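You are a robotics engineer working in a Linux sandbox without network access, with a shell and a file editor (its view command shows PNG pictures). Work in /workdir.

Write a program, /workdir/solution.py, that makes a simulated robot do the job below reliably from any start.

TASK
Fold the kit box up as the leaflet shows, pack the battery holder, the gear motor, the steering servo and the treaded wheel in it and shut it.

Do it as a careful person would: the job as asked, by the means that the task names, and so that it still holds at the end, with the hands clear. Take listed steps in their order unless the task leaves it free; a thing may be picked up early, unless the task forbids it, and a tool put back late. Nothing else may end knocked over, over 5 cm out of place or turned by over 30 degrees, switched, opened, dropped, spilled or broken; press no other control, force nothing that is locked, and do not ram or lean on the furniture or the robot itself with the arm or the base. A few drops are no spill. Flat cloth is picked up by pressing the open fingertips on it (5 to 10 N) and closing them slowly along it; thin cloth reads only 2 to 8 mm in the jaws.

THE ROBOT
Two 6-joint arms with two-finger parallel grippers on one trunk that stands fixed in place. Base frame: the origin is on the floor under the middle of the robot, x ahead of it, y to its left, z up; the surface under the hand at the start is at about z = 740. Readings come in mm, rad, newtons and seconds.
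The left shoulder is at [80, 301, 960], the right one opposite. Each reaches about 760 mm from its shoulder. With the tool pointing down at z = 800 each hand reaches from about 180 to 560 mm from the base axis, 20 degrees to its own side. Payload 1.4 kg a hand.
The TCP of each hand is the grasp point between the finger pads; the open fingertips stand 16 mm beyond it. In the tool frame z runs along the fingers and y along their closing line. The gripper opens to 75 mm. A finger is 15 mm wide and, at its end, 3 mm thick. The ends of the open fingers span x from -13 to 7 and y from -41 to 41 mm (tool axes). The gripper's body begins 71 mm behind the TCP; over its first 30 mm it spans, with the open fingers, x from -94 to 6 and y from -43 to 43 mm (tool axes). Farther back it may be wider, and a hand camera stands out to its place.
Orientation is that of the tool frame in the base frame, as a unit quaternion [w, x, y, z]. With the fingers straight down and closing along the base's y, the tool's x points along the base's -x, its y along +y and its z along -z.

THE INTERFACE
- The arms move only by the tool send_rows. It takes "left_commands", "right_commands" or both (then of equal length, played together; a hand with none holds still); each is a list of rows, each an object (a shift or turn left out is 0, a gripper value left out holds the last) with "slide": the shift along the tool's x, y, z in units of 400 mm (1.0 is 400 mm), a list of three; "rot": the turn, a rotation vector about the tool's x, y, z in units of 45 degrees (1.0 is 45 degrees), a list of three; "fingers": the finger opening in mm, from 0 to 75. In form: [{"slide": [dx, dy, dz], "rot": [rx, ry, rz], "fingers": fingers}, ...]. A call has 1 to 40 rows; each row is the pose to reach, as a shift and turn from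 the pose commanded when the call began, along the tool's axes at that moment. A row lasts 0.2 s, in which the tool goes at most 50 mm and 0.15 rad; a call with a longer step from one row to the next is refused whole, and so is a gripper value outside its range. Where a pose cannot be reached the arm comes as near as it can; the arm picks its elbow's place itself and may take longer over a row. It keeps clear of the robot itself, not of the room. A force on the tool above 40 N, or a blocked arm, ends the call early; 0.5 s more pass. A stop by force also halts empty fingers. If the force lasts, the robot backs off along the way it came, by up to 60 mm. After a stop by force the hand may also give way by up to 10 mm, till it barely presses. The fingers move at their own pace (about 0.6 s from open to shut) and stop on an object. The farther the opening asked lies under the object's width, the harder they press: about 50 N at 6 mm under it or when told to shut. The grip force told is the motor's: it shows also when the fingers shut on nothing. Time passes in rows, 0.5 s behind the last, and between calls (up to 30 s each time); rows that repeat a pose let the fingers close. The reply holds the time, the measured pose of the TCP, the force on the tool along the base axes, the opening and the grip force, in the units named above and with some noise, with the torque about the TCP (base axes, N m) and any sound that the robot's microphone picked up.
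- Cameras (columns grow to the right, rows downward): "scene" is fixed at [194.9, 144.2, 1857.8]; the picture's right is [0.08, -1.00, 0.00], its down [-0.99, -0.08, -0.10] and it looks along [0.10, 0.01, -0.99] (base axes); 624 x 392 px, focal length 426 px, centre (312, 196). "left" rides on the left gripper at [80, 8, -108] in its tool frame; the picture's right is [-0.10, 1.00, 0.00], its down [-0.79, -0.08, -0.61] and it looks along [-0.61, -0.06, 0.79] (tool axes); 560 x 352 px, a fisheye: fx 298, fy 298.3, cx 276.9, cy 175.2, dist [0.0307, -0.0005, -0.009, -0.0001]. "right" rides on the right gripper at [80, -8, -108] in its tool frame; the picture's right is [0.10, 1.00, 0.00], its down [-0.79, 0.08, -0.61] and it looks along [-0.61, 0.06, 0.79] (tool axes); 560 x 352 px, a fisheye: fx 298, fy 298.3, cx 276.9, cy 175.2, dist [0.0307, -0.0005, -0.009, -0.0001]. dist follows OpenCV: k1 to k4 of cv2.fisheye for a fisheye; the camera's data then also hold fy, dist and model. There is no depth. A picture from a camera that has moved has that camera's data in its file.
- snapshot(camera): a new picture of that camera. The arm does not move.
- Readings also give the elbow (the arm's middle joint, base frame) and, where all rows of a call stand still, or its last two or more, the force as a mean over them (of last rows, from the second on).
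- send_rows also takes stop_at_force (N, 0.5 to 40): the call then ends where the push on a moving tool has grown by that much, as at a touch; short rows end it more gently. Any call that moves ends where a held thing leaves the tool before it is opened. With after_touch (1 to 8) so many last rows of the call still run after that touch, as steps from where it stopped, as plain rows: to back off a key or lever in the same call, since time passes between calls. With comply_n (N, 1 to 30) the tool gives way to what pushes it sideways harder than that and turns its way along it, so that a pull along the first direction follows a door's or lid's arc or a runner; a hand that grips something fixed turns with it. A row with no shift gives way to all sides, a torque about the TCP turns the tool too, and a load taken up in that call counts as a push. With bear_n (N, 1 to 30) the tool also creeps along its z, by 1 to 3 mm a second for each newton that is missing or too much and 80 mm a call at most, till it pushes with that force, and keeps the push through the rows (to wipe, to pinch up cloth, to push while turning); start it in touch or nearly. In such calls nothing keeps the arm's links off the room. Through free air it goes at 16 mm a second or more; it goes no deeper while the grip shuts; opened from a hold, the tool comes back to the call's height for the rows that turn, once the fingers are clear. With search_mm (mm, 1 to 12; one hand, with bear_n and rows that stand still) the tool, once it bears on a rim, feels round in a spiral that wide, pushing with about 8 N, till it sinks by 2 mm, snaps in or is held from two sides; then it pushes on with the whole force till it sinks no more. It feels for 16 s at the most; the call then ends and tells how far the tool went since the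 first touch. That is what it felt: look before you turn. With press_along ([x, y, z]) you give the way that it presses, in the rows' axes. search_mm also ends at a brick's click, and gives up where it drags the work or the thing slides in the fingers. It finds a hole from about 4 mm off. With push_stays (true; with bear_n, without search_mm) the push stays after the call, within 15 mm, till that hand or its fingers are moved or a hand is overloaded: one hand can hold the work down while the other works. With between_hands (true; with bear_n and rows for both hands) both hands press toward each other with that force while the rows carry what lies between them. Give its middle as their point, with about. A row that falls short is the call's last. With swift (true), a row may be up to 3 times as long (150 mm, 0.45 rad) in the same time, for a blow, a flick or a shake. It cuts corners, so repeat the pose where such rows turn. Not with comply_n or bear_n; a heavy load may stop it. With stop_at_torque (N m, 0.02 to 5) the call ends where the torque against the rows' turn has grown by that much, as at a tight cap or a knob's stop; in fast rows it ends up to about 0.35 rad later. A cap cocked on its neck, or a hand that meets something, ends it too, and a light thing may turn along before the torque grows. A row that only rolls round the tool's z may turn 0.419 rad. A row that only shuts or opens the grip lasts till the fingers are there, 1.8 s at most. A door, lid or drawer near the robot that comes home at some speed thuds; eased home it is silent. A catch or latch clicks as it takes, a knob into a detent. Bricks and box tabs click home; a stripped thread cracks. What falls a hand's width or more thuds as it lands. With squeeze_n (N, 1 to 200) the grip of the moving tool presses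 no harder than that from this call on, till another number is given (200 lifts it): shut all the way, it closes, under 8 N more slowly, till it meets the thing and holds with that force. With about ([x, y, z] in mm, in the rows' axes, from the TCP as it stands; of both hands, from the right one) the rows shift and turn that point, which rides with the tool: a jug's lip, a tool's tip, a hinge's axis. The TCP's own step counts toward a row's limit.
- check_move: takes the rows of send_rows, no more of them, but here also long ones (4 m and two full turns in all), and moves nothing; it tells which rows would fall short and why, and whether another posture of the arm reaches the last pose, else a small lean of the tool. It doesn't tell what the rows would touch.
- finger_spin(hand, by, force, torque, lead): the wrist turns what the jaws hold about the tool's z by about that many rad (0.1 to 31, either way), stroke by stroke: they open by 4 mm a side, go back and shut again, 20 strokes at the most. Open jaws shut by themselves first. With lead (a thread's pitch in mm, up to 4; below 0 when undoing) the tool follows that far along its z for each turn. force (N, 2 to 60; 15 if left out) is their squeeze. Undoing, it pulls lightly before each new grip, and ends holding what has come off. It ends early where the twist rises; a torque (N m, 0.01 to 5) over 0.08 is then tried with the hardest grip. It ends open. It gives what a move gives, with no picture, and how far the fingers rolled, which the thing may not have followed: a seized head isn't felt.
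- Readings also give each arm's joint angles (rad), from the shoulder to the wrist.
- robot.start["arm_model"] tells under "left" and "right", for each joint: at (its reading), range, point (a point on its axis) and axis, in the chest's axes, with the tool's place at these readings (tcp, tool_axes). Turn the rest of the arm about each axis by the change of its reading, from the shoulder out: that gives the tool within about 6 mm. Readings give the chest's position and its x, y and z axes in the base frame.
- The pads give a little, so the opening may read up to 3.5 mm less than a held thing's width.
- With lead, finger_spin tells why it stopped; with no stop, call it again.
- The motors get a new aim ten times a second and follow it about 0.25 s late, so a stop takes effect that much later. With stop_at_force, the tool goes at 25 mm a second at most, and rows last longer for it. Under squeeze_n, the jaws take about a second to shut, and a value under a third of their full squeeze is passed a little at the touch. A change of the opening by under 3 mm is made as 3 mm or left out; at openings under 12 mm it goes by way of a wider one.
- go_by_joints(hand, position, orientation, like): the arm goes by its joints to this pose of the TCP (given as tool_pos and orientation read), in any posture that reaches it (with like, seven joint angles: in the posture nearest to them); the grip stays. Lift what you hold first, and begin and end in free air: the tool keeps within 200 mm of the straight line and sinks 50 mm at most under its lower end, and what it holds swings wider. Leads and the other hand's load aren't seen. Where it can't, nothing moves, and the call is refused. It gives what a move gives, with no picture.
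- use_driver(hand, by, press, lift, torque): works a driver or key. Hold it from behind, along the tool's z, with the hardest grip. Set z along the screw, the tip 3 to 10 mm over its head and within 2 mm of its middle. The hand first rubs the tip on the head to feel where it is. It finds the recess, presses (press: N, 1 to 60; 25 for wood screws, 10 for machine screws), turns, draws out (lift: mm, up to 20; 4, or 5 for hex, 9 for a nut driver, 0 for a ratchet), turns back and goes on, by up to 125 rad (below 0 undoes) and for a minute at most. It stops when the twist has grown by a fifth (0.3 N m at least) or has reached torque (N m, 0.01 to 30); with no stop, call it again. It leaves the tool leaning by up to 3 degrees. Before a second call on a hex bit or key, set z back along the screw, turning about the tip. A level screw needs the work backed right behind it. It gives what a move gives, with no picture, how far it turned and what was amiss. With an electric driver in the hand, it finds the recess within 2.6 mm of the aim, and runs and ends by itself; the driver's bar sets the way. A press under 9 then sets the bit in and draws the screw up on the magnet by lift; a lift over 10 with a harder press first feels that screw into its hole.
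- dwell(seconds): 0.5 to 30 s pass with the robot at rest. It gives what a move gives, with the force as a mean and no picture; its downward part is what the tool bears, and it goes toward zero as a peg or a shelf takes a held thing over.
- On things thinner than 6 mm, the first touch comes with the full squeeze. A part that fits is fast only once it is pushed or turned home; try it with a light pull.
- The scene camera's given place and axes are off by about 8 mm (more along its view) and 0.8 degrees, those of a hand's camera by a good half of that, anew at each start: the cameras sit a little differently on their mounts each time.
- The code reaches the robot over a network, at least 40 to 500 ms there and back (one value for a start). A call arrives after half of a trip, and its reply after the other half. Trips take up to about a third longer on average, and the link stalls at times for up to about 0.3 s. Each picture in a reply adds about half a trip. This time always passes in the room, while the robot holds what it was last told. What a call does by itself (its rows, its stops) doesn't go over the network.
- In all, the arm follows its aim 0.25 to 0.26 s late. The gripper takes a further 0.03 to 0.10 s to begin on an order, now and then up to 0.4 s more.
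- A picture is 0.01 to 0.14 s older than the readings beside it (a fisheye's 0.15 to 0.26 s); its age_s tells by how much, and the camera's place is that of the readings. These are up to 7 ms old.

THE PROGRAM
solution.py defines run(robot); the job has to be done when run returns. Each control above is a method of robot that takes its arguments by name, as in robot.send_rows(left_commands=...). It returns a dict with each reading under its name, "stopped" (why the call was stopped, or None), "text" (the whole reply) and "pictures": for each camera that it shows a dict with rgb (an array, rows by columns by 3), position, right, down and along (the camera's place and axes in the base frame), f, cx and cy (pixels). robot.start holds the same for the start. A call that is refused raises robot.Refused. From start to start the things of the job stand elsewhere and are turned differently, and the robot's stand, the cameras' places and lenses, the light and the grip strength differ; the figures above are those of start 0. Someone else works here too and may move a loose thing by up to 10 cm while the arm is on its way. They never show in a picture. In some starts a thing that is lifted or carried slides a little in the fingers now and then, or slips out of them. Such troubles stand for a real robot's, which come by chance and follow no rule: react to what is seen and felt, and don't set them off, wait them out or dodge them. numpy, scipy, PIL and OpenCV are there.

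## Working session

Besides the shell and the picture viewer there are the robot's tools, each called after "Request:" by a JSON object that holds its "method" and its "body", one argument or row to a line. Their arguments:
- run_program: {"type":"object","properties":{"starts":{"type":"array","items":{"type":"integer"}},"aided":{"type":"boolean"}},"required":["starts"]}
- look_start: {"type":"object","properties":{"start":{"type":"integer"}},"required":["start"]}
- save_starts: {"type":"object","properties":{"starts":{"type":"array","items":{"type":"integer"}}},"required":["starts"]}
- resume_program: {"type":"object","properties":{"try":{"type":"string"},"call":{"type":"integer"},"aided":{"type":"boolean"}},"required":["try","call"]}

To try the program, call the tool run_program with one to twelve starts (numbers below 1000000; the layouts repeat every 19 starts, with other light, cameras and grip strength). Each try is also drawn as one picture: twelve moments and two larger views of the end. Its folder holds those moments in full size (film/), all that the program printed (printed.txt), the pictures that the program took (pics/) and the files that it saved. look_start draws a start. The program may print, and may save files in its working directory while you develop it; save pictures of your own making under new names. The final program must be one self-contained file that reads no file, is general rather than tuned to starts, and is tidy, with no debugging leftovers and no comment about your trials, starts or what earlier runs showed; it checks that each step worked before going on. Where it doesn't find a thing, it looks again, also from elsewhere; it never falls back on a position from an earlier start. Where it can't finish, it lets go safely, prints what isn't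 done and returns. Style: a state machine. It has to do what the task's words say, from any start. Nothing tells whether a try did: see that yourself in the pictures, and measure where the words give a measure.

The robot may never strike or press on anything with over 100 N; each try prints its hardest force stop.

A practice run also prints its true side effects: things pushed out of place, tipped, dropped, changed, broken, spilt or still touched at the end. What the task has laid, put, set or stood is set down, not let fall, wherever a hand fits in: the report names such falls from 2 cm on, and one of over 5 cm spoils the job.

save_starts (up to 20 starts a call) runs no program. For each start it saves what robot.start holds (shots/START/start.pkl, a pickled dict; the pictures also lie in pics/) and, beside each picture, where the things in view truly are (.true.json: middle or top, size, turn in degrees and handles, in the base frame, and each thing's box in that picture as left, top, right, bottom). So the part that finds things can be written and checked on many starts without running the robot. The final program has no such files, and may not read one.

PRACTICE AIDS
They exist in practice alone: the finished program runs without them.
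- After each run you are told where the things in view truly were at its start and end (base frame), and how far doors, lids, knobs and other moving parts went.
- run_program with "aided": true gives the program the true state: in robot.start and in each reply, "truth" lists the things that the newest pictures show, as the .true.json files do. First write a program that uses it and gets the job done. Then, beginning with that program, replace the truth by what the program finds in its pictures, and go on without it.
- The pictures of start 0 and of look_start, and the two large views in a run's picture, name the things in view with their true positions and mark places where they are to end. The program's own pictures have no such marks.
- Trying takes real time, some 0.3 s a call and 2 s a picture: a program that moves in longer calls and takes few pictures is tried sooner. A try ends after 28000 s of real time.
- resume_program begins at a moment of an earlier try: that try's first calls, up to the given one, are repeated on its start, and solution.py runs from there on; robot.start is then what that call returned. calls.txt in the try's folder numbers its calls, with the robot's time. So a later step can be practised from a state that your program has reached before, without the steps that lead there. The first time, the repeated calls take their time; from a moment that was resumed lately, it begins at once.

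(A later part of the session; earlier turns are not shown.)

```bash
cd /workdir && cat dev/kin.py && cat dev/base3.py && cat dev/e_crack.py
```

```text
import numpy as np
from scipy.spatial.transform import Rotation as Rot
def q2R(q): return Rot.from_quat([q[1],q[2],q[3],q[0]]).as_matrix()
def R2q(R):
    q=Rot.from_matrix(R).as_quat(); return [float(q[3]),float(q[0]),float(q[1]),float(q[2])]
def rv(v):
    v=np.asarray(v,float);a=np.sqrt(v@v)
    if a<1e-12: return np.eye(3)
    x,y,z=v/a;K=np.array([[0,-z,y],[z,0,-x],[-y,x,0]])
    return np.eye(3)+np.sin(a)*K+(1-np.cos(a))*K@K
def logR(R): return Rot.from_matrix(R).as_rotvec()
def Rx(a): return rv([np.radians(a),0,0])
def Ry(a): return rv([0,np.radians(a),0])
def Rz(a): return rv([0,0,np.radians(a)])
DOWN=np.diag([-1.,1,-1])
IDX=[0,1,3,4,5,6]
class Kin:
    def __init__(s,m,chest=(0,0,960)):
        s.q0=np.array(m['at'])[IDX];s.lim=np.array(m['range'])[IDX]
        s.pt=np.array(m['point'])[IDX]+chest;a=np.array(m['axis'])[IDX];s.ax=a/np.linalg.norm(a,axis=1)[:,None]
        s.tcp=np.array(m['tcp'])+chest
        u,_,v=np.linalg.svd(np.array(m['tool_axes']).T);s.R0=u@v
    def fk(s,q,full=False):
        R=np.eye(3);t=np.zeros(3);P=[];A=[]
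        for i in range(6):
            P.append(R@s.pt[i]+t);A.append(R@s.ax[i])
            Q=rv(s.ax[i]*(q[i]-s.q0[i]));t=t+R@(s.pt[i]-Q@s.pt[i]);R=R@Q
        if full: return R@s.tcp+t,R@s.R0,np.array(P),np.array(A)
        return R@s.tcp+t,R@s.R0
    def ik(s,p,R,q=None,it=40):
        q=np.array(s.q0 if q is None else q,float)
        for k in range(it):
            p1,R1,P,A=s.fk(q,True)
            e=np.r_[(p-p1)/200,logR(R@R1.T)]
            if e@e<1e-9: break
            J=np.vstack([np.cross(A,p1-P).T/200,A.T])
            dq=np.linalg.solve(J.T@J+1e-4*np.eye(6),J.T@e)
            q+=dq*min(1,0.4/np.abs(dq).max())
        m=min((q-s.lim[:,0]).min(),(s.lim[:,1]-q).min())
        if e@e>1e-5: m=-9
        return q,m
import cv2, pickle, time
np.set_printoptions(suppress=True,precision=1,linewidth=170)
KP=np.array([80,80,80,10,10,10.])
LAG=np.radians([.25,.75,.45,.3,.4,.3])
OUT=open('out.txt','w');LOG=[];TRUE={}
def say(*a): print(*a,file=OUT,flush=True)
def V(*a): return np.array(a,float)
cosd=lambda a:np.cos(np.radians(a));sind=lambda a:np.sin(np.radians(a))
SH={'left side':'Ls','right side':'Rs','left front ear':'Lfe','right front ear':'Rfe','left back ear':'Lbe','right back ear':'Rbe','front wall':'Fw','wall top':'Top','inner wall':'In','back wall':'Bw','lid':'Lid','lid flap':'Flap','left lid wing':'Lw','right lid wing':'Rw'}
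SHOWN={}
def state(r,full=False):
    o=[]
    for t in r.get('truth',[]):
        if t['name']=='kit box': k='box';TRUE[k]=t;v=(*t['centre'],t['yaw'],t['tilt'])
        elif 'now' in t: k=SH[t['name'][8:]];TRUE[k]=t['now'];v=(t['now'],)
        else: TRUE[t['name']]=t;continue
        if full or np.abs(np.array(v)-SHOWN.get(k,0)).max()>1.05: SHOWN[k]=np.array(v);o.append(k+'='+','.join(f'{x:.0f}' for x in v))
    return ' '.join(sorted(o))
BALLS=np.array([[0,0,0,10],[-10,0,-39,25],[-70,30,-88,22],[-70,-30,-88,22],[-10,28,-90,22],[-10,-28,-90,22],[95,0,-112,22],[37,0,-111,12],[-46,0,-132,35.]])
RAD=np.r_[BALLS[:,3],48,59,35,35];ARMS={}
class Arm:
    def balls(s,q):
        p,R,P,_=s.K.fk(q,True)
        return np.vstack([p+BALLS[:,:3]@R.T,P[4],P[3],P[3]*.75+P[2]*.25,P[3]*.5+P[2]*.5])
    def clear(s,q):
        o=ARMS['left' if s.n=='right' else 'right']
        C=s.balls(q)
        return min((np.linalg.norm(C[:,None]-o.balls(o.qd),axis=2)-RAD[:,None]-RAD).min(),(np.hypot(np.maximum(C[:,0]-152,0),np.maximum(abs(C[:,2]-900)-12,0))-RAD)[:10].min())
    def __init__(s,robot,name):
        s.r=robot;s.n=name;ARMS[name]=s;s.clr=99;s.K=Kin(MODEL[name]);s.upd(robot.start);s.cp=s.p.copy();s.cR=s.R.copy();s.qd=s.q.copy();s.qc=s.q.copy();s.lag=np.zeros(6);s.F=np.zeros(6);s.dp=s.p.copy();s.dR=s.R.copy();s.pt=V(1,0,16);s.B=np.eye(3);s.b=np.zeros(3);s.f=s.open
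    def upd(s,r):
        s.p=np.array(r[s.n+'_tool_pos']);s.R=q2R(r[s.n+'_orientation']);s.last=r;s.q=s.K.ik(s.p,s.R,np.array(r[s.n+'_joint angles'])[IDX])[0];s.open=r[s.n+'_opening']
    def frame(s): t=TRUE['box'];s.B,s.b=Rz(t['yaw']),V(*t['centre'][:2],740)
    @property
    def tip(s): return s.B.T@(s.p+s.R@s.pt-s.b)
    @property
    def aim(s): return s.B.T@(s.dp+s.dR@s.pt-s.b)
    def plan(s,way,step=30,f=None):
        "way: list of (tip, R, force, fingers) in the box frame"
        out=[]
        if f is not None: s.f=f
        for w in way:
            if np.isscalar(w[0]): w=(w,)
            w=list(w)+[None]*3
            t1=s.B@np.array(w[0],float)+s.b;R1=s.dR if w[1] is None else s.B@w[1];F1=np.zeros(6) if w[2] is None else (np.r_[w[2],0,0,0][:6].reshape(2,3)@s.B.T).ravel();f0=s.f;f1=f0 if w[3] is None else w[3]
            t0,R0,F0=s.dp+s.dR@s.pt,s.dR,s.F;rot=logR(R1@R0.T)
            n=max(1,int(np.ceil(max(np.linalg.norm(t1-t0)/step,np.linalg.norm(t1-t0)/42+np.linalg.norm(rot)/0.11+np.linalg.norm((F1-F0)*[.5,.5,.15,.002,.002,.002])/2))))
            for k in range(1,n+1):
                a=k/n;R=rv(rot*a)@R0;t=t0+(t1-t0)*a;F=F0+(F1-F0)*a
                q,m=s.K.ik(t-R@s.pt,R,s.qd)
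                if m<0.01: raise RuntimeError(f'unreachable {s.n} {t} {np.degrees(q)}')
                s.clr=min(s.clr,s.clear(q))
                if s.clr<0: raise RuntimeError(f'clash {s.n} {t} {s.clr}')
                s.lag=np.clip(s.lag+(q-s.qd)*4,-LAG,LAG);s.qd=q
                _,_,P,A=s.K.fk(q,True)
                qc=q+s.lag+(np.cross(A,t-P)@F[:3]+A@F[3:])/1000/KP
                (p0,Q0),(p1,Q1)=s.K.fk(s.qc),s.K.fk(qc);j=int(max(np.linalg.norm(p1-p0)/45,np.linalg.norm(logR(Q1@Q0.T))/.135))+1
                out+=[(*s.K.fk(s.qc+(qc-s.qc)*(i+1)/j),f0+(f1-f0)*a) for i in range(j)];s.qc=qc
            s.dp,s.dR,s.F,s.f=t1-R1@s.pt,R1,F1,f1
        return out
    def force(s):
        _,_,P,A=s.K.fk(s.q,True);J=np.cross(A,s.p+s.R@s.pt-P)/1000/KP[:,None]
        return s.B.T@np.linalg.lstsq(J/LAG[:,None],(s.qc-s.q-s.lag)/LAG,rcond=None)[0]
    def way(s,way,step=30,f=None,tag='',**kw): return play({s:s.plan(way,step,f)},tag,**kw)
    def go(s,t,R=None,F=None,**kw): return s.way([(t,R,F)],**kw)
    def snap(s,c=None):
        r=s.r.snapshot(camera=c or s.n);LOG.append(('snap',c or s.n,s.last,r));say('snap',state(r));return r
def play(plans,tag='',**kw):
    n=max(map(len,plans.values()))
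    for i in range(0,n,40):
        cmd={}
        for s,P in plans.items():
            rows=[P[min(k,len(P)-1)] for k in range(i,min(n,i+40))]
            cmd[s.n+'_commands']=[dict(slide=list(s.cR.T@(p-s.cp)/400),rot=list(logR(s.cR.T@R)/(np.pi/4)),fingers=float(min(f,75))) for p,R,f in rows];s.cp,s.cR=rows[-1][:2]
        r=s.r.send_rows(**cmd,**kw);LOG.append(('move',r))
        if 'out of reach' in r['text'] or r['stopped']: break
    for s in plans:
        s.upd(r);st=state(r) if tag is not None else ''
        extra=[l for l in r['text'].split('\n') if l and not l.startswith(('left_','right_','chest','time')) and 'allow a turn' not in l]
        if tag is not None or extra: say(f'#{len(LOG)}',s.n[0],tag,s.aim.round(),'e',(s.tip-s.aim).round(),np.degrees(s.B.T@logR(s.R@s.dR.T)),'F',s.force(),f'o{s.open:.0f}' if s.open>1 else '',st,f'clr{s.clr:.0f}' if s.clr<25 else '',r['stopped'] or '',extra or '');s.clr=99
    if 'out of reach' in r['text'] or (r['stopped'] and not kw): raise RuntimeError('reach')
    return r
def sync(h,dz=0):
    r=h.r.go_by_joints(hand=h.n,position=[float(v) for v in h.p+[0,0,dz]],orientation=R2q(h.R));LOG.append(('sync',r));h.cp=h.p+[0,0,dz];h.cR=h.R;h.dp=h.cp.copy();h.dR=h.R;h.upd(r);h.qd=h.q.copy();h.qc=h.q.copy();h.F=np.zeros(6)
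UP=V(0,0,1)
def hold(h,x,y,Q,f=60,F=20,z=3):
    h.frame();h.pt=V(5,0,16);h.way([h.aim*[1,1,0]+UP*max(75,h.aim[2]),((x,y,75),Q,None,f),(x,y,20)],tag=None);h.way([(x,y,z),((x,y,z),None,(0,0,-F))],step=8,tag='hold')
def arc(H,u,r,a,off=0):
    e=u*cosd(a)+UP*sind(a);n=u*sind(a)-UP*cosd(a)
    return H+r*e+off*n,e,n
def crack(h,H,u,l,Q,angs,N=12,P=22):
    h.frame();h.pt=V(1,0,16);ax=np.cross(u,UP)
    Q=rv(-ax*.04)@Q;m=H+u*(l+5-37.5)
    h.way([h.aim*[1,1,0]+UP*max(75,h.aim[2]),(m+UP*75,Q,None,75),m+UP*10],tag='over',squeeze_n=200)
    h.way([m,(m,None,-P*UP)],step=4,tag='down')
    h.go(h.tip,h.B.T@h.R,-P*UP,tag='settle')
    h.way([(h.aim,None,-P*UP)]*3,f=0,squeeze_n=N,tag='squeeze')
    o=max(h.open,62);m=h.tip;Q=h.B.T@h.R
    Bp=H+u*(l-o)+UP*1.5;A0=arc(H,u,l,0,1.5)[0];t0=np.arctan2(-3,o);a0=0
    for a1 in angs:
        w=[]
        for a in np.linspace(a0,a1,int((a1-a0)/6)+2)[1:]:
            A=arc(H,u,l,a,1.5)[0];t=np.arctan2((A-Bp)[2],(A-Bp)@u)
            w.append((m+(A-A0)/2,rv(ax*(t-t0))@Q,np.r_[-P*UP,ax*(P*o/2*np.cos(t)+400*min(1,a/12))]))
        h.way(w,tag=a1);a0=a1
    h.way([(h.aim,None,np.r_[-P*UP,ax*P*o/2*np.cos(t)])]*3,f=75,tag='open')
    h.go(h.aim+u*12+UP*3,tag='off');h.go(h.aim+u*10+UP*30,Q,tag='off')
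def overfold(h,H,u,l,Q,a0,angs,Ft=3,N=7):
    h.frame();h.pt=V(6,0,16)-3*(Q.T@u)
    d=min(12,l*sind(a0)-5)
    def at(a):
        t,e,n=arc(H,u,l,a,1.5);t=t-d*UP+d*.2*u if a<101 else arc(H,u,l-d,a,1.5)[0]
        return t,None,-N*e*np.interp(a,[35,80,130,170],[1,.2,.2,0])-n*Ft*np.clip((a-a0)/25,0,1)
    p=at(a0)[0]
    h.way([(p+u*9+UP*25,Q,None,0),p+u*9],tag='by',squeeze_n=200)
    h.way([p,at(a0)],step=5,tag='edge');b=a0
    for a1 in angs:
        h.way([at(a) for a in np.linspace(b,a1,int(abs(a1-b)/7)+2)[1:]],tag=a1);b=a1
    h.go(h.aim,F=-12*UP,tag='press')
    h.way([at(a)[0] for a in np.arange(170,85,-10)],tag='back');h.way([h.aim+u*15,h.aim+u*15+UP*40],tag='off')
def main(robot):
    L=Arm(robot,'left');R=Arm(robot,'right');state(robot.start);sync(L);sync(R,10)
    R.frame();R.go((-110,-80,60),f=0,tag=None)
    sg=-1
    hold(L,30,50,Rz(-90)@Ry(-35)@DOWN,f=50)
    overfold(R,V(86.5*sg,-60,1.5),V(sg,0,0),48.5,Ry(5)@Rx(15)@Rz(90)@DOWN,22,(35,50,65,80,95,110,130,150,165,178))
```

```bash
cd /workdir && cat dev/vis.py
```

```text
import cv2
from scipy.optimize import least_squares
UP = np.array([0., 0., 1.])


def _mirrored(half):
    return half + [(-x, y) for x, y in half[::-1]]


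# name: (parent, a point of the crease, direction away from it, outline), as the blank lies flat
PANELS = {
    'floor': (None, (0, 0), (0, 0), _mirrored([(86.5, -81.6), (86.5, 81.6)])),
    'front': ('floor', (0, -81.6), (0, -1), _mirrored([(86.5, -129.5), (86.5, -81.6)])),
    'top': ('front', (0, -129.5), (0, -1), _mirrored([(83, -136.6), (83, -129.5)])),
    'inner': ('top', (0, -136.6), (0, -1), _mirrored([(30, -180.5), (32, -183.5), (62, -183.5), (64, -180.5),
                                                      (81, -180.5), (83, -136.6)])),
    'back': ('floor', (0, 81.6), (0, 1), _mirrored([(86.5, 81.6), (86.5, 129.5)])),
    'lid': ('back', (0, 129.5), (0, 1), _mirrored([(82, 129.5), (82, 282.5)])),
    'flap': ('lid', (0, 282.5), (0, 1), _mirrored([(75, 282.5), (65, 321.5)])),
}
for _s, _n in ((1, '+'), (-1, '-')):
    for _name, _parent, _at, _out, _outline in (
            ('side', 'floor', (86.5, 0), (1, 0), [(86.5, -78.2), (135, -78.2), (135, 78.2), (86.5, 78.2)]),
            ('front ear', 'side' + _n, (110, -78.2), (0, -1),
             [(88.5, -78.2), (88.5, -136.5), (123, -136.5), (132.5, -119), (132.5, -78.2)]),
            ('back ear', 'side' + _n, (110, 78.2), (0, 1),
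             [(88.5, 78.2), (132.5, 78.2), (132.5, 115), (123, 132.3), (88.5, 132.3)]),
            ('wing', 'lid', (82, 215), (1, 0), [(82, 135), (95, 141), (110, 156), (119, 178), (119, 260), (82, 274)])):
        PANELS[_name + _n] = (_parent, (_s * _at[0], _at[1]), (_s * _out[0], _out[1]),
                              [(_s * x, y) for x, y in _outline[::_s]])
NAMES = list(PANELS)


def panel_frames(angles):
    """Turn and shift of each panel, from the flat blank to the box with these crease angles."""
    frames = {}
    for name, (parent, at, out, _) in PANELS.items():
        if parent is None:
            frames[name] = np.eye(3), np.zeros(3)
            continue
        R, t = frames[parent]
        pivot = np.array([*at, 1.5])
        Q = rv(np.array([out[1], -out[0], 0]) * np.radians(angles.get(name, 0)))
        frames[name] = R @ Q, t + R @ (pivot - Q @ pivot)
    return frames


def _rim_points():
    points, normals, owner = [], [], []
    for i, name in enumerate(NAMES):
        outline = np.array(PANELS[name][3], float)
        for a, b in zip(outline, np.roll(outline, -1, 0)):
            length = np.linalg.norm(b - a)
            n = max(1, round(length / 4))
            for k in range(n):
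                points.append([*(a + (b - a) * k / n), 1.5])
                normals.append(np.array([b[1] - a[1], a[0] - b[0], 0]) / length * (k > 0))
                owner.append(i)
    return np.array(points), np.array(normals), np.array(owner)


RIM, RIM_OUT, RIM_PANEL = _rim_points()


def folded(angles, points, owner):
    frames = panel_frames(angles)
    R = np.array([frames[n][0] for n in NAMES])[owner]
    return np.einsum('nij,nj->ni', R, points) + np.array([frames[n][1] for n in NAMES])[owner]


def sample(image, uv):
    uv = uv.astype('f4').reshape(len(uv), -1, 2)
    return cv2.remap(image, uv[..., 0], uv[..., 1], cv2.INTER_LINEAR, borderMode=cv2.BORDER_REPLICATE)


class View:
    """A picture with its camera; p and R place the camera in whatever frame the caller works in."""

    def __init__(self, pic):
        self.rgb = np.asarray(pic['rgb'])
        self.p = np.array(pic['position'], float)
        u, _, v = np.linalg.svd(np.array([pic['right'], pic['down'], pic['along']]).T)
        self.R = u @ v
        self.f = np.array([pic['f'], pic.get('fy', pic['f'])])
        self.c = np.array([pic['cx'], pic['cy']])
        self.k = pic.get('dist')
        self.hidden = np.ones(self.rgb.shape[:2], 'u1')
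        self.hidden[3:-3, 3:-3] = 0

    def project(self, X):
        Y = (X - self.p) @ self.R
        if self.k is None:
            return Y[..., :2] / np.maximum(Y[..., 2:], 1) * self.f + self.c
        r = np.hypot(Y[..., 0], Y[..., 1]) + 1e-9
        t = np.minimum(np.arctan2(r, Y[..., 2]), 1.5)
        d = t * np.polyval([*self.k[::-1], 1], t * t)
        return Y[..., :2] * (d / r)[..., None] * self.f + self.c

    def hide(self, corners, margin=4):
        """Marks the pixels that a convex body covers."""
        corners = np.array(corners, float)
        dense = np.vstack([(corners[:, None] * a + corners * (1 - a)).reshape(-1, 3) for a in (.25, .5)])
        dense = dense[(dense - self.p) @ self.R[:, 2] > 5]
        if len(dense) > 2:
            hull = cv2.convexHull(self.project(dense).round().astype('i4'))
            cv2.fillConvexPoly(self.hidden, hull, 1)
            cv2.polylines(self.hidden, [hull], True, 1, 2 * margin)

    def card(self):
        """How much each pixel looks like brown card rather than the grey table, 0 to 1."""
        rgb = cv2.GaussianBlur(self.rgb.astype('f4'), (0, 0), .7)
        warmth = (rgb[..., 0] - rgb[..., 2]) / (rgb.sum(2) + 20)
        seen = warmth[self.hidden == 0]
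        low, high = -.02, .18
        for _ in range(4):
            mid = (low + high) / 2
            low, high = np.median(np.r_[seen[seen < mid], low]), np.median(np.r_[seen[seen >= mid], high])
            if high - low < .09:
                low, high = (high - .16, high) if mid > .08 else (low, low + .16)
        return np.clip((warmth - low) / (high - low), 0, 1).astype('f4')

    def outline(self, angles):
        """Rim points of the box model that stand against the background: flat place, panel, pixel, normal."""
        faces = [self.project(folded(angles, RIM + UP * z, RIM_PANEL)) for z in (-1.5, 1.5)]
        mid = (faces[0] + faces[1]) / 2
        along = self.project(folded(angles, RIM + np.cross(UP, RIM_OUT), RIM_PANEL)) - mid
        normal = along[:, ::-1] * [1, -1] / (np.linalg.norm(along, axis=1)[:, None] + 1e-9)
        outward = ((self.project(folded(angles, RIM + RIM_OUT, RIM_PANEL)) - mid) * normal).sum(1)
        normal *= np.sign(outward)[:, None]
        upper = ((faces[1] - faces[0]) * normal).sum(1) > 0
        uv = np.where(upper[:, None], faces[1], faces[0])
        mask = np.zeros(self.hidden.shape, 'u1')
        for face in faces:
            for i in range(len(NAMES)):
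                cv2.fillPoly(mask, [(face[RIM_PANEL == i] * 8).round().astype('i4')], 1, shift=3)
        beyond = uv[:, None] + normal[:, None] * np.array([2, 4, 7])[:, None]
        ok = RIM_OUT.any(1) & ~sample(mask, beyond).any(1) & ~sample(self.hidden, uv).any(1)
        return (RIM + np.where(upper, 1.5, -1.5)[:, None] * UP)[ok], RIM_PANEL[ok], uv[ok], normal[ok], mask


def fit_box(view, angles, free=(), pivot=None, reach=(24, 16, 10, 6, 4, 3), slack=(10, 3)):
    """Moves the camera (in the box frame) and the free creases till the model's outline lies on the card's.

    Returns the angles, the number of outline points that agree and their share of those in view.
    """
    card, angles = view.card(), dict(angles)
    p0, R0, a0 = view.p, view.R, np.array([angles.get(n, 0.) for n in free])
    pivot = p0 if pivot is None else pivot
    sigma = np.r_[[slack[0]] * 3, [slack[1]] * 3, [10] * len(free)]
    x = np.zeros(len(sigma))

    def place(x):
        Q = rv(np.radians(x[3:6]))
        view.p, view.R = pivot + Q @ (p0 - pivot) + x[:3], Q @ R0
        angles.update(zip(free, a0 + x[6:]))

    for width in reach:
        flat, owner, uv, normal, _ = view.outline(angles)
        if len(uv) < 15:
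            return angles, 0, 0.
        steps = np.arange(-width, width + .1, .5)
        line = uv[:, None] + normal[:, None] * steps[:, None]
        gap = normal[:, None] * (1 + width / 12)
        drop = (sample(card, line - gap) - sample(card, line + gap)) * (1 - sample(view.hidden, line))
        best = (drop - np.abs(steps) * .2 / width).argmax(1)
        near = np.maximum(drop - .15, 1e-6) * (np.abs(steps - steps[best, None]) <= 2)
        target = uv + normal * ((near * steps).sum(1) / near.sum(1))[:, None]
        found = drop.max(1) > .3

        def misfit(x):
            place(x)
            return ((view.project(folded(angles, flat, owner)) - target) * normal).sum(1)

        e = misfit(x)
        J = np.array([(misfit(x + d * .05) - e) / .05 for d in np.eye(len(x))]).T
        dx = np.zeros(len(x))
        for scale in (1, .5, .3, .2, .2):
            w = found / (1 + ((e + J @ dx) / (width * scale)) ** 2) / max(1.5, width * scale) ** 2
            dx = -np.linalg.solve(J.T * w @ J + np.diag(sigma ** -2.), J.T * w @ e + x / sigma ** 2)
        x = x + dx
        e = misfit(x)
    good = found & (np.abs(e) < 1.5)
    view.dbg = flat[good], target[good], normal[good]
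    view.spread = np.sqrt(np.diag(np.linalg.inv(J.T * w @ J + np.diag(sigma ** -2.))))
    return angles, int(good.sum()), good.mean()


def find_fingertip(grey, guess):
    """Pixel of the apex of the dark finger that points up near the guess."""
    k = 4
    corner = np.maximum(guess.round().astype(int) - 40, 0)
    patch = cv2.resize(grey[corner[1]:corner[1] + 100, corner[0]:corner[0] + 80], None, fx=k, fy=k,
                       interpolation=cv2.INTER_CUBIC)
    level = (np.median(patch[:25 * k]) + np.percentile(patch[-10 * k:], 15)) / 2
    for _ in range(2):
        labels = cv2.connectedComponents((patch < level).astype('u1'))[1]
        rows, cols = np.nonzero(labels == np.bincount(labels[-1], minlength=2)[1:].argmax() + 1)
        if not len(rows) or not 5 * k <= rows.min() < 90 * k:
            return None
        top = rows.min()
        mid = cols[rows < top + 2 * k].mean()
        level = (np.median(patch[top - 5 * k:top - 2 * k, int(mid)]) + patch[top + 5 * k, int(mid)]) / 2
    return corner + np.array([mid + .5, top]) / k - .5


def fit_mount(view, opening):
    """Shift (mm) and turn (degrees) of a hand camera, given in the tool frame, that put the fingertips right."""
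    tips = np.array([[6.5, s * (opening / 2 + 1.3), 15] for s in (-1, 1)])
    grey = cv2.GaussianBlur(view.rgb.astype('f4').mean(2), (0, 0), .6)
    seen = [find_fingertip(grey, uv) for uv in view.project(tips)]
    if any(uv is None for uv in seen):
        return None
    p0, R0 = view.p, view.R

    def misfit(x):
        view.p, view.R = p0 + x[:3], rv(np.radians(x[3:])) @ R0
        return np.r_[(view.project(tips) - seen).ravel() / .4, x[:3] / 4, x[3:] / .4]

    result = least_squares(misfit, np.zeros(6))
    view.p, view.R = p0, R0
    return result.x if result.cost < 11 else None


def hand_bodies(opening):
    """Corners of the fingers and the gripper's body in the tool frame."""
    finger = [(7, 0, 16), (7, 3, 16), (-4, 0, 16), (-4, 3, 16), (-41, 0, -16), (-41, 11, -16), (-60, 0, -30),
              (7, 0, -58), (7, 24, -58), (-60, 26, -58), (-60, 0, -58)]
    body = [(x, y, z) for x, z in ((-96, -38), (6, -66), (6, -100), (-96, -100)) for y in (-60, 60)]
    return [np.array([(x, s * (y + opening / 2), z) for x, y, z in finger]) for s in (-1, 1)] + [np.array(body)]
```

```bash
cd /workdir && ls start0 start0/pics runs | head -50; cat dev/e1.py dev/tail.py dev/dry.py dev/t10.py; cat dev/mo.py; cat shots/3/pics/000_scene.true.json | python3 -c "
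import json,sys
d=json.load(sys.stdin)
d=d if isinstance(d,list) else d.get('things',d)
for t in d: print(json.dumps(t)[:260])"
```

```text
runs:
002_start0
003_start0
004_start9
005_start9
006_start9
007_start9
008_start9
009_start9
010_start9
011_start9
012_start9
013_start9
014_start9
015_start9
016_start9
017_start9
018_start13
019_start3
020_start3
021_start3
022_start3
023_start3
024_start3
024_start9

start0:
pics

start0/pics:
000_left.json
000_left.png
000_right.json
000_right.png
000_scene.json
000_scene.png
UP=V(0,0,1)
def main(robot):
    L=Arm(robot,'left');R=Arm(robot,'right');state(robot.start);rng=np.random.default_rng(1)
    L.go((280,380,900),DOWN,tag=None)
    for h,sg in ((R,-1),(L,1)):
        h.frame();n=0
        while n<22:
            Q=Rx(-sg*rng.uniform(-5,25))@Ry(rng.uniform(-35,30))@Rz(-sg*rng.uniform(-30,110))@DOWN
            t=V(rng.uniform(-90,130),rng.uniform(-120,100)+(sg>0)*130,rng.uniform(35,120))
            keep=dict(h.__dict__)
            try: P=h.plan([(t,Q)],f=75);assert h.clr>35 and h.K.ik(h.dp,h.dR,h.qd)[1]>.08
            except Exception: h.__dict__.update(keep);continue
            play({h:P},None);h.snap();n+=1
        h.B=np.eye(3);h.b=V(0,0,0);h.go((280,380*sg,900),DOWN,tag=None)
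def run(robot):
    try: main(robot)
    except Exception:
        import traceback;say(traceback.format_exc())
    pickle.dump(LOG,open('log.pkl','wb'))
# dry run of solution.py with an ideal robot: finds reach/clash errors without the simulator
import sys,pickle,os,numpy as np,json
os.makedirs('/tmp/dry',exist_ok=True);S=sys.argv[1];st=pickle.load(open(f'/workdir/shots/{int(S)%19}/start.pkl','rb'))
st['truth']=json.load(open(f'/workdir/shots/{int(S)%19}/pics/000_scene.true.json'))['things']
src=open('/workdir/solution.py').read();os.chdir('/tmp/dry');G={};exec(compile(src,'solution.py','exec'),G)
class Rb:
    start=st;c={};Refused=ValueError
    def __init__(s): s.r=dict(st);s.r['text']='';s.r['stopped']=None;s.K={n:G['Kin'](G['MODEL'][n]) for n in('left','right')}
    def put(s,n,p,R):
        s.r[n+'_tool_pos']=p;s.r[n+'_orientation']=G['R2q'](R);q=np.array(s.r[n+'_joint angles']);q[G['IDX']]=s.K[n].ik(p,R,q[G['IDX']])[0];s.r[n+'_joint angles']=q
    def send_rows(s,**k):
        for n in('left','right'):
            if n+'_commands' in k:
                rows=k[n+'_commands'];a=np.array([[0]*6]+[r['slide']+r['rot'] for r in rows])
                assert np.linalg.norm(np.diff(a[:,:3],axis=0),axis=1).max()*400<50,'step'
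                Rs=[G['rv'](x*np.pi/4) for x in a[:,3:]];assert max(np.linalg.norm(G['logR'](A.T@B)) for A,B in zip(Rs,Rs[1:]))<.15,'turn'
                p,R=s.c.get(n,(np.array(s.r[n+'_tool_pos']),G['q2R'](s.r[n+'_orientation'])));q=np.array(s.r[n+'_joint angles'])[G['IDX']]
                for x,Q in zip(a,Rs):
                    q,m=s.K[n].ik(p+R@x[:3]*400,R@Q,q);assert m>0,('cmd unreachable',n,p+R@x[:3]*400,np.degrees(q))
                s.c[n]=p+R@a[-1,:3]*400,R@Rs[-1];s.put(n,G['ARMS'][n].dp,G['ARMS'][n].dR);s.r[n+'_opening']=rows[-1]['fingers']
        return dict(s.r)
    def snapshot(s,**k): return dict(s.r)
    dwell=snapshot
    def go_by_joints(s,hand,position,orientation): s.c.pop(hand,0);s.put(hand,np.array(position),G['q2R'](orientation));return dict(s.r)
rb=Rb()
if len(sys.argv)>2:
    import glob;l=[x[-1] for x in pickle.load(open(glob.glob(f"/workdir/runs/{sys.argv[2]}*/log.pkl")[0],"rb")) if "left_tool_pos" in x[-1]][-1];st.update(l);rb=Rb()
G["run"](rb);o=open('out.txt').read()
print(o[:o.index('Traceback')][-200:]+'\n'.join(l for l in o[o.index('Traceback'):].split('\n') if '^^' not in l and 'File' not in l)[-700:] if 'Traceback' in o else 'dry ok '+' | '.join(l[:30]+l[l.index('clr'):] for l in o.split('\n') if 'clr' in l)[:600])
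import sys,pickle,glob,time;sys.path.insert(0,'dev')
from kin import *;from model import MODEL
exec(open('dev/vis.py').read())
np.set_printoptions(suppress=True,precision=1,linewidth=150)
TP=pickle.load(open('dev/trueposes.pkl','rb'));DD={};D={};ims=[]
def draw(v,ang):
    im=v.rgb[...,::-1].copy();im[v.hidden>0,0]=140
    for u in v.outline(ang)[2]: cv2.circle(im,tuple((u*8).astype(int)),6,(0,255,0),-1,shift=3)
    return im[::-1,::-1]
for S in (3,9):
  LOG=pickle.load(open(f'runs/024_start{S}/log.pkl','rb'));B=Rz(TP[S][2]);b=np.array([*TP[S][:2],740])
  for n in ('right','left'):
    E=[l for l in LOG if l[0]=='snap' and l[1]==n];VS=[];M=[]
    for _,_,last,r in E:
        v=View(r['pictures'][n]);R=q2R(last[n+'_orientation']);p=np.array(last[n+'_tool_pos']);v.p=R.T@(v.p-p);v.R=R.T@v.R;VS.append((v,p,R,last));M.append(fit_mount(v,75))
    M=np.array([m for m in M if m is not None]);m=np.median(M,0);print(S,n,len(M),m,M.std(0),np.std([v[0].p for v in VS],0));D[S,n]=[];o=[]
    for v,p,R,last in VS:
        v.p=v.p+m[:3];v.R=rv(np.radians(m[3:]))@v.R;cp,cR=v.p,v.R
        for x in hand_bodies(75): v.hide(x)
        v.p=B.T@(p+R@cp-b);v.R=B.T@R@cR;t=time.time()
        _,k,fr=fit_box(v,{},pivot=B.T@(p-b),reach=(36,30,24,16,10,6,4,3))
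        Rt=B@v.R@cR.T;pt=B@v.p+b-Rt@cp;o.append(f'{k}/{fr:.2f}')
        if fr>.7 and k>40: D[S,n].append((p,R,np.array(last[n+'_joint angles'])[IDX],pt,Rt,v.spread));DD.setdefault((S,n),[]).append((v.dbg,cp,cR,v.f,v.c,v.k))
        ims.append(draw(v,{}))
    print(*o,round(time.time()-t,2))
pickle.dump(DD,open("dev/hid2.pkl","wb"));pickle.dump(D,open('dev/hid.pkl','wb'))
cv2.imwrite('view/a.png',np.vstack([np.hstack(ims[i:i+3]) for i in (0,25,50)])[::1,::1])
#!/usr/bin/env python3
# montage: mo.py out cols scale rot files...
import sys,cv2,numpy as np,os
out,cols,sc,rot=sys.argv[1],int(sys.argv[2]),float(sys.argv[3]),int(sys.argv[4])
ims=[]
for f in sys.argv[5:]:
    im=cv2.imread(f)
    if rot and 'scene' not in f and 'film' not in f: im=np.ascontiguousarray(im[::-1,::-1])
    im=cv2.resize(im,(int(560*sc),int(352*sc)),interpolation=cv2.INTER_CUBIC if sc>1 else cv2.INTER_AREA)
    cv2.putText(im,os.path.basename(f)[:-4],(3,14),0,0.45,(0,255,255),1);ims.append(im)
while len(ims)%cols: ims.append(ims[0]*0)
cv2.imwrite('view/'+out+'.png',np.vstack([np.hstack(ims[i:i+cols]) for i in range(0,len(ims),cols)]))
{"name": "kit box", "centre": [357.0, -132.0, 741.0], "size": [173.0, 163.0, 3.0], "yaw": -9.0, "tilt": 0, "foot_top_z": [740.0, 743.0], "box": [261, 206, 325, 260]}
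{"name": "battery holder", "centre": [438.0, -417.0, 749.0], "size": [64.0, 32.0, 18.0], "yaw": 53.0, "tilt": 0, "foot_top_z": [740.0, 758.0], "box": [352, 285, 364, 306]}
{"name": "kit box inside", "top": [357.0, -130.0, 743.0], "size": [146.0, 126.0], "yaw": -9.0}
{"name": "gear motor", "centre": [441.0, 262.0, 749.0], "size": [65.0, 22.0, 19.0], "yaw": -70.0, "tilt": 0, "foot_top_z": [740.0, 759.0]}
{"name": "steering servo", "centre": [284.0, 199.0, 749.0], "size": [54.0, 39.0, 19.0], "yaw": -140.0, "tilt": 0, "foot_top_z": [740.0, 759.0], "box": [227, 159, 241, 173]}
{"name": "treaded wheel", "centre": [612.0, -343.0, 749.0], "size": [50.0, 50.0, 18.0], "yaw": 178.0, "tilt": 0, "foot_top_z": [740.0, 758.0], "box": [386, 245, 403, 261]}
{"name": "kit box left lid wing", "centre": [291.0, 91.0, 741.0], "handles": [[279.0, 104.0, 741.0]], "moves": "turns", "axis": [0.16, 0.99, 0.0], "pivot": [309.0, 85.0, 741.0], "now": 0.0, "shut_open": [90.0, 0.0], "box": [239, 173, 258, 205]}
{"name": "kit box left back ear", "centre": [265.0, -11.0, 741.0], "handles": [[277.0, 8.0, 741.0]], "moves": "turns", "axis": [0.99, -0.16, 0.0], "pivot": [260.0, -37.0, 741.0], "now": 0.0, "shut_open": [90.0, 0.0], "box": [245, 206, 260, 220]}
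{"name": "kit box lid", "centre": [390.0, 72.0, 741.0], "moves": "turns", "axis": [0.99, -0.16, 0.0], "pivot": [378.0, -4.0, 741.0], "now": 0.0, "shut_open": [90.0, 0.0], "box": [249, 161, 306, 206]}
{"name": "kit box back wall", "centre": [374.0, -27.0, 741.0], "moves": "turns", "axis": [0.99, -0.16, 0.0], "pivot": [370.0, -51.0, 741.0], "now": -0.0, "shut_open": [90.0, 0.0], "box": [258, 195, 311, 218]}
{"name": "kit box lid flap", "centre": [405.0, 167.0, 741.0], "handles": [[407.0, 179.0, 741.0]], "moves": "turns", "axis": [0.99, -0.16, 0.0], "pivot": [402.0, 147.0, 741.0], "now": 0.0, "shut_open": [90.0, 0.0], "box": [250, 154, 293, 171]}
{"name": "kit box left side", "centre": [248.0, -114.0, 741.0], "moves": "turns", "axis": [0.16, 0.99, 0.0], "pivot": [272.0, -118.0, 741.0], "now": 0.0, "shut_open": [90.0, 0.0], "box": [255, 219, 273, 263]}
{"name": "kit box right lid wing", "centre": [489.0, 59.0, 741.0], "handles": [[505.0, 68.0, 741.0]], "moves": "turns", "axis": [-0.16, -0.99, 0.0], "pivot": [471.0, 59.0, 741.0], "now": 0.0, "shut_open": [90.0, 0.0], "box": [295, 163, 313, 193]}
{"name": "kit box right back ear", "centre": [483.0, -45.0, 741.0], "handles": [[482.0, -25.0, 741.0]], "moves": "turns", "axis": [0.99, -0.16, 0.0], "pivot": [479.0, -72.0, 741.0], "now": 0.0, "shut_open": [90.0, 0.0], "box": [308, 191, 324, 206]}
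{"name": "kit box right side", "centre": [466.0, -149.0, 741.0], "moves": "turns", "axis": [-0.16, -0.99, 0.0], "pivot": [443.0, -146.0, 741.0], "now": 0.0, "shut_open": [90.0, 0.0], "box": [312, 203, 340, 245]}
{"name": "kit box left front ear", "centre": [231.0, -220.0, 741.0], "handles": [[237.0, -245.0, 741.0]], "moves": "turns", "axis": [-0.99, 0.16, 0.0], "pivot": [235.0, -192.0, 741.0], "now": -0.0, "shut_open": [90.0, 0.0], "box": [259, 259, 277, 279]}
```

View /workdir/start0/pics/000_scene.png

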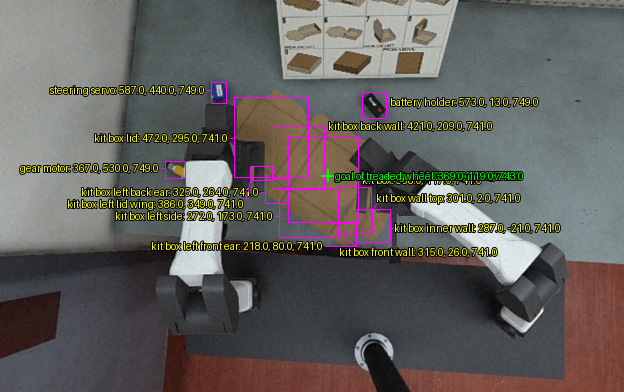

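```bash
cd /workdir && cat dev/t11.py; python3 dev/t11.py | tail -30; python3 - <<'E'
import json,pickle
for S in range(19):
    d=json.load(open(f'shots/{S}/pics/000_scene.true.json'))['things']
    o={t['name']:t for t in d}
    st=pickle.load(open(f'shots/{S}/start.pkl','rb'))
    b=o['kit box']
    print(S,*[int(v) for v in b['centre']],int(b['yaw']),'|',*[f"{n[:2]}{int(o[n]['centre'][0])},{int(o[n]['centre'][1])}" if n in o else n[:2]+'?' for n in('battery holder','gear motor','steering servo','treaded wheel')],'| cam',[int(v) for v in st['pictures']['scene']['position']],[int(v) for v in st['left_tool_pos']],[int(v) for v in st['right_tool_pos']],[k for k in o if not k.startswith(('kit','batt','gear','steer','tread'))])
print(st.keys())
E
```

```text
import sys,pickle;sys.path.insert(0,'dev')
from kin import *;from model import MODEL
np.set_printoptions(suppress=True,precision=1,linewidth=150)
D=pickle.load(open('dev/hid.pkl','rb'))
for (S,n),d in D.items():
    K=Kin(MODEL[n]);Y=[];F={k:[] for k in 'jgtTwWbsq'};qp=d[0][2];W=[]
    for p,R,q,pt,Rt,sp in d:
        _,_,P,A=K.fk(q,True);J=np.vstack([np.radians(np.cross(A,p-P).T),A.T])
        Y.append(np.r_[pt-p,np.degrees(logR(Rt@R.T))]);W.append(1/np.hypot(sp[:6],[.5]*3+[.15]*3))
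        g=np.array([np.cross(p+R@[-44,0,-110]-P[i],[0,0,-1])@A[i]/300 for i in range(6)])
        F['b'].append(J*np.tanh((q-qp)*50));qp=q;F['s'].append((J*np.tanh(g*30))[:,3:5]);F['q'].append(J*(q-d[0][2]));Z=np.zeros((3,3));F['j'].append(J);F['g'].append((J*g)[:,1:5]);F['t'].append(np.vstack([Z,R]));F['T'].append(np.vstack([R,Z]));F['w'].append(np.vstack([Z,np.eye(3)]));F['W'].append(np.vstack([np.eye(3),Z]))
    Y=np.array(Y);W=np.array(W);print(S,n,len(Y),'mean',Y.mean(0),'sd',Y.std(0),'fit sd',np.median(1/W,0))
    for m in ('jWb','jWs','jWq','jWbs','jWbsg','jWbsgT'):
        X=np.concatenate([np.array(F[k]) for k in m],2);A=(X*W[...,None]).reshape(-1,X.shape[2]);x=np.linalg.solve(A.T@A+np.eye(A.shape[1])/100,A.T@(Y*W).ravel())
        print('  ',m,np.sqrt(((Y-X@x)**2).mean(0)),x if m in('jWbs',) else '')
3 right 22 mean [ 0.2  2.2  0.8  0.1 -2.   1. ] sd [2.  1.9 2.7 0.4 0.7 0.4] fit sd [1.1 1.1 0.9 0.2 0.4 0.2]
   jWb [2.3 1.8 1.5 0.3 0.6 0.5] 
   jWs [2.3 1.9 1.6 0.3 0.6 0.5] 
   jWq [2.4 1.8 1.6 0.3 0.5 0.5] 
   jWbs [2.1 1.9 1.5 0.3 0.6 0.5] [ 0.4 -0.   0.3 -2.1  0.6 -0.6 -5.9  0.4  3.4 -0.1  0.1  0.   0.  -0.1 -0.1  0.3  0.1]
   jWbsg [2.2 1.8 1.4 0.3 0.6 0.5] 
   jWbsgT [2.1 1.9 1.4 0.3 0.6 0.4] 
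3 left 22 mean [ 3.2 12.9 -5.2  3.6  2.6  1.5] sd [3.8 2.9 3.5 1.1 1.4 0.7] fit sd [1.3 0.9 0.8 0.2 0.4 0.2]
   jWb [2.9 1.9 2.2 0.8 0.8 0.6] 
   jWs [3.2 2.  2.1 0.8 0.9 0.6] 
   jWq [2.9 2.2 2.2 0.8 0.9 0.5] 
   jWbs [2.7 1.9 2.2 0.7 0.8 0.6] [ 0.3  1.2 -2.3  5.2  1.4  1.6 12.7  4.  -3.8 -0.2 -0.1 -0.2 -0.3 -0.1 -0.   0.6  0. ]
   jWbsg [2.3 1.7 2.2 0.7 0.9 0.6] 
   jWbsgT [2.  1.6 2.2 0.8 0.9 0.6] 
9 right 22 mean [ 0.5  3.7  0.6 -0.9 -2.5  2.1] sd [2.6 2.  2.6 0.6 0.6 0.3] fit sd [1.2 1.6 0.9 0.2 0.4 0.2]
   jWb [2.5 2.1 2.  0.3 0.6 0.5] 
   jWs [2.2 2.2 2.  0.3 0.6 0.5] 
   jWq [2.3 2.  1.9 0.4 0.6 0.4] 
   jWbs [2.1 2.2 2.  0.4 0.6 0.5] [ 0.2 -0.3  0.4 -1.7  1.3 -2.3 -6.   6.1  0.8 -0.1  0.  -0.  -0.  -0.1  0.   0.3  0.1]
   jWbsg [2.2 2.2 1.5 0.3 0.6 0.5] 
   jWbsgT [2.  2.2 1.5 0.4 0.6 0.5] 
9 left 22 mean [-0.2  0.7 -0.7  1.5 -1.2 -0.3] sd [3.1 2.2 1.9 0.5 0.9 0.5] fit sd [1.2 0.9 0.8 0.2 0.4 0.2]
   jWb [3.  2.2 1.9 0.6 0.8 0.5] 
   jWs [3.4 2.1 1.9 0.6 0.8 0.5] 
   jWq [2.7 1.8 2.1 0.6 0.8 0.5] 
   jWbs [2.9 2.1 1.9 0.6 0.8 0.5] [ 0.6 -0.1  0.2 -0.2  2.  -0.2  1.  -0.7 -0.8 -0.1 -0.  -0.2 -0.2  0.   0.2  0.3  0.1]
   jWbsg [2.5 2.  2.  0.6 0.8 0.5] 
   jWbsgT [2.4 1.7 1.8 0.6 0.8 0.5] 
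0 368 117 741 -30 | ba573,13 ge367,530 st587,440 tr261,-211 | cam [194, 144, 1857] [299, 321, 951] [272, 2, 952] []
1 306 -58 741 33 | ba518,-86 ge324,287 st413,170 tr225,-349 | cam [181, 176, 1763] [307, 132, 999] [304, -132, 989] []
2 323 -131 741 -7 | ba563,-464 ge315,368 st460,205 tr378,-428 | cam [-126, 306, 1684] [295, 410, 949] [314, -237, 1013] []
3 357 -132 741 -9 | ba438,-417 ge441,262 st284,199 tr612,-343 | cam [0, -991, 2239] [271, 41, 952] [219, -508, 1003] []
4 373 -151 741 -11 | ba637,-412 ge601,-103 st600,260 tr394,-480 | cam [61, -767, 1428] [269, 44, 951] [292, -264, 998] []
5 409 -2 742 -179 | ba398,-366 ge461,406 st490,295 tr624,-322 | cam [110, -629, 1486] [305, 135, 1006] [311, -116, 957] []
6 349 -22 741 22 | ba587,-40 ge445,316 st370,442 tr561,-131 | cam [164, -103, 1829] [368, 276, 951] [360, -473, 953] []
7 386 -74 741 17 | ba578,-62 ge306,424 st638,294 tr590,-221 | cam [224, -598, 1472] [311, 538, 953] [307, -126, 974] []
8 416 -180 741 -10 | ba605,-352 ge567,303 st572,213 tr482,-431 | cam [17, -618, 1468] [369, 456, 950] [330, -214, 952] []
9 418 -112 742 1 | ba367,-378 ge481,283 st623,207 tr544,-383 | cam [-16, -679, 1358] [259, 82, 994] [315, -236, 956] []
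10 446 37 741 -24 | ba640,-201 ge403,413 st606,405 tr363,-279 | cam [202, -99, 1787] [341, 200, 977] [267, -54, 952] []
11 316 -47 741 -5 | ba518,-151 ge518,145 st361,411 tr278,-344 | cam [89, 229, 1778] [306, 135, 990] [359, -161, 952] []
12 337 -42 741 18 | ba459,-412 ge417,288 st457,182 tr284,-417 | cam [133, 40, 1776] [317, 99, 952] [305, -248, 951] []
13 306 -70 741 5 | ba505,-280 ge423,422 st307,381 tr506,-183 | cam [96, -226, 1823] [307, 132, 997] [339, -513, 952] []
14 403 -221 741 -10 | ba546,-496 ge461,276 st556,225 tr383,-488 | cam [-185, -1408, 1821] [303, 384, 951] [328, -287, 1000] []
15 433 -92 741 1 | ba367,-353 ge383,347 st647,94 tr714,-365 | cam [154, -683, 1534] [357, 477, 951] [327, -218, 972] []
16 412 -56 741 -3 | ba567,-41 ge350,334 st577,83 tr495,-430 | cam [51, 177, 2144] [305, 134, 972] [360, -159, 952] []
17 401 50 741 -3 | ba462,-311 ge498,189 st234,377 tr510,-88 | cam [146, -663, 1406] [283, 176, 996] [324, -83, 952] []
18 513 57 741 15 | ba694,-358 ge471,306 st614,319 tr297,-175 | cam [169, -32, 1906] [252, 477, 1020] [361, -157, 952] []
dict_keys(['stopped', 'text', 'time', 'left_tool_pos', 'left_orientation', 'left_ft_force', 'left_ft_torque', 'left_opening', 'left_finger_force', 'left_joint angles', 'left_elbow', 'right_tool_pos', 'right_orientation', 'right_ft_force', 'right_ft_torque', 'right_opening', 'right_finger_force', 'right_joint angles', 'right_elbow', 'chest position', 'chest axes', 'pictures', 'arm_model'])
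```

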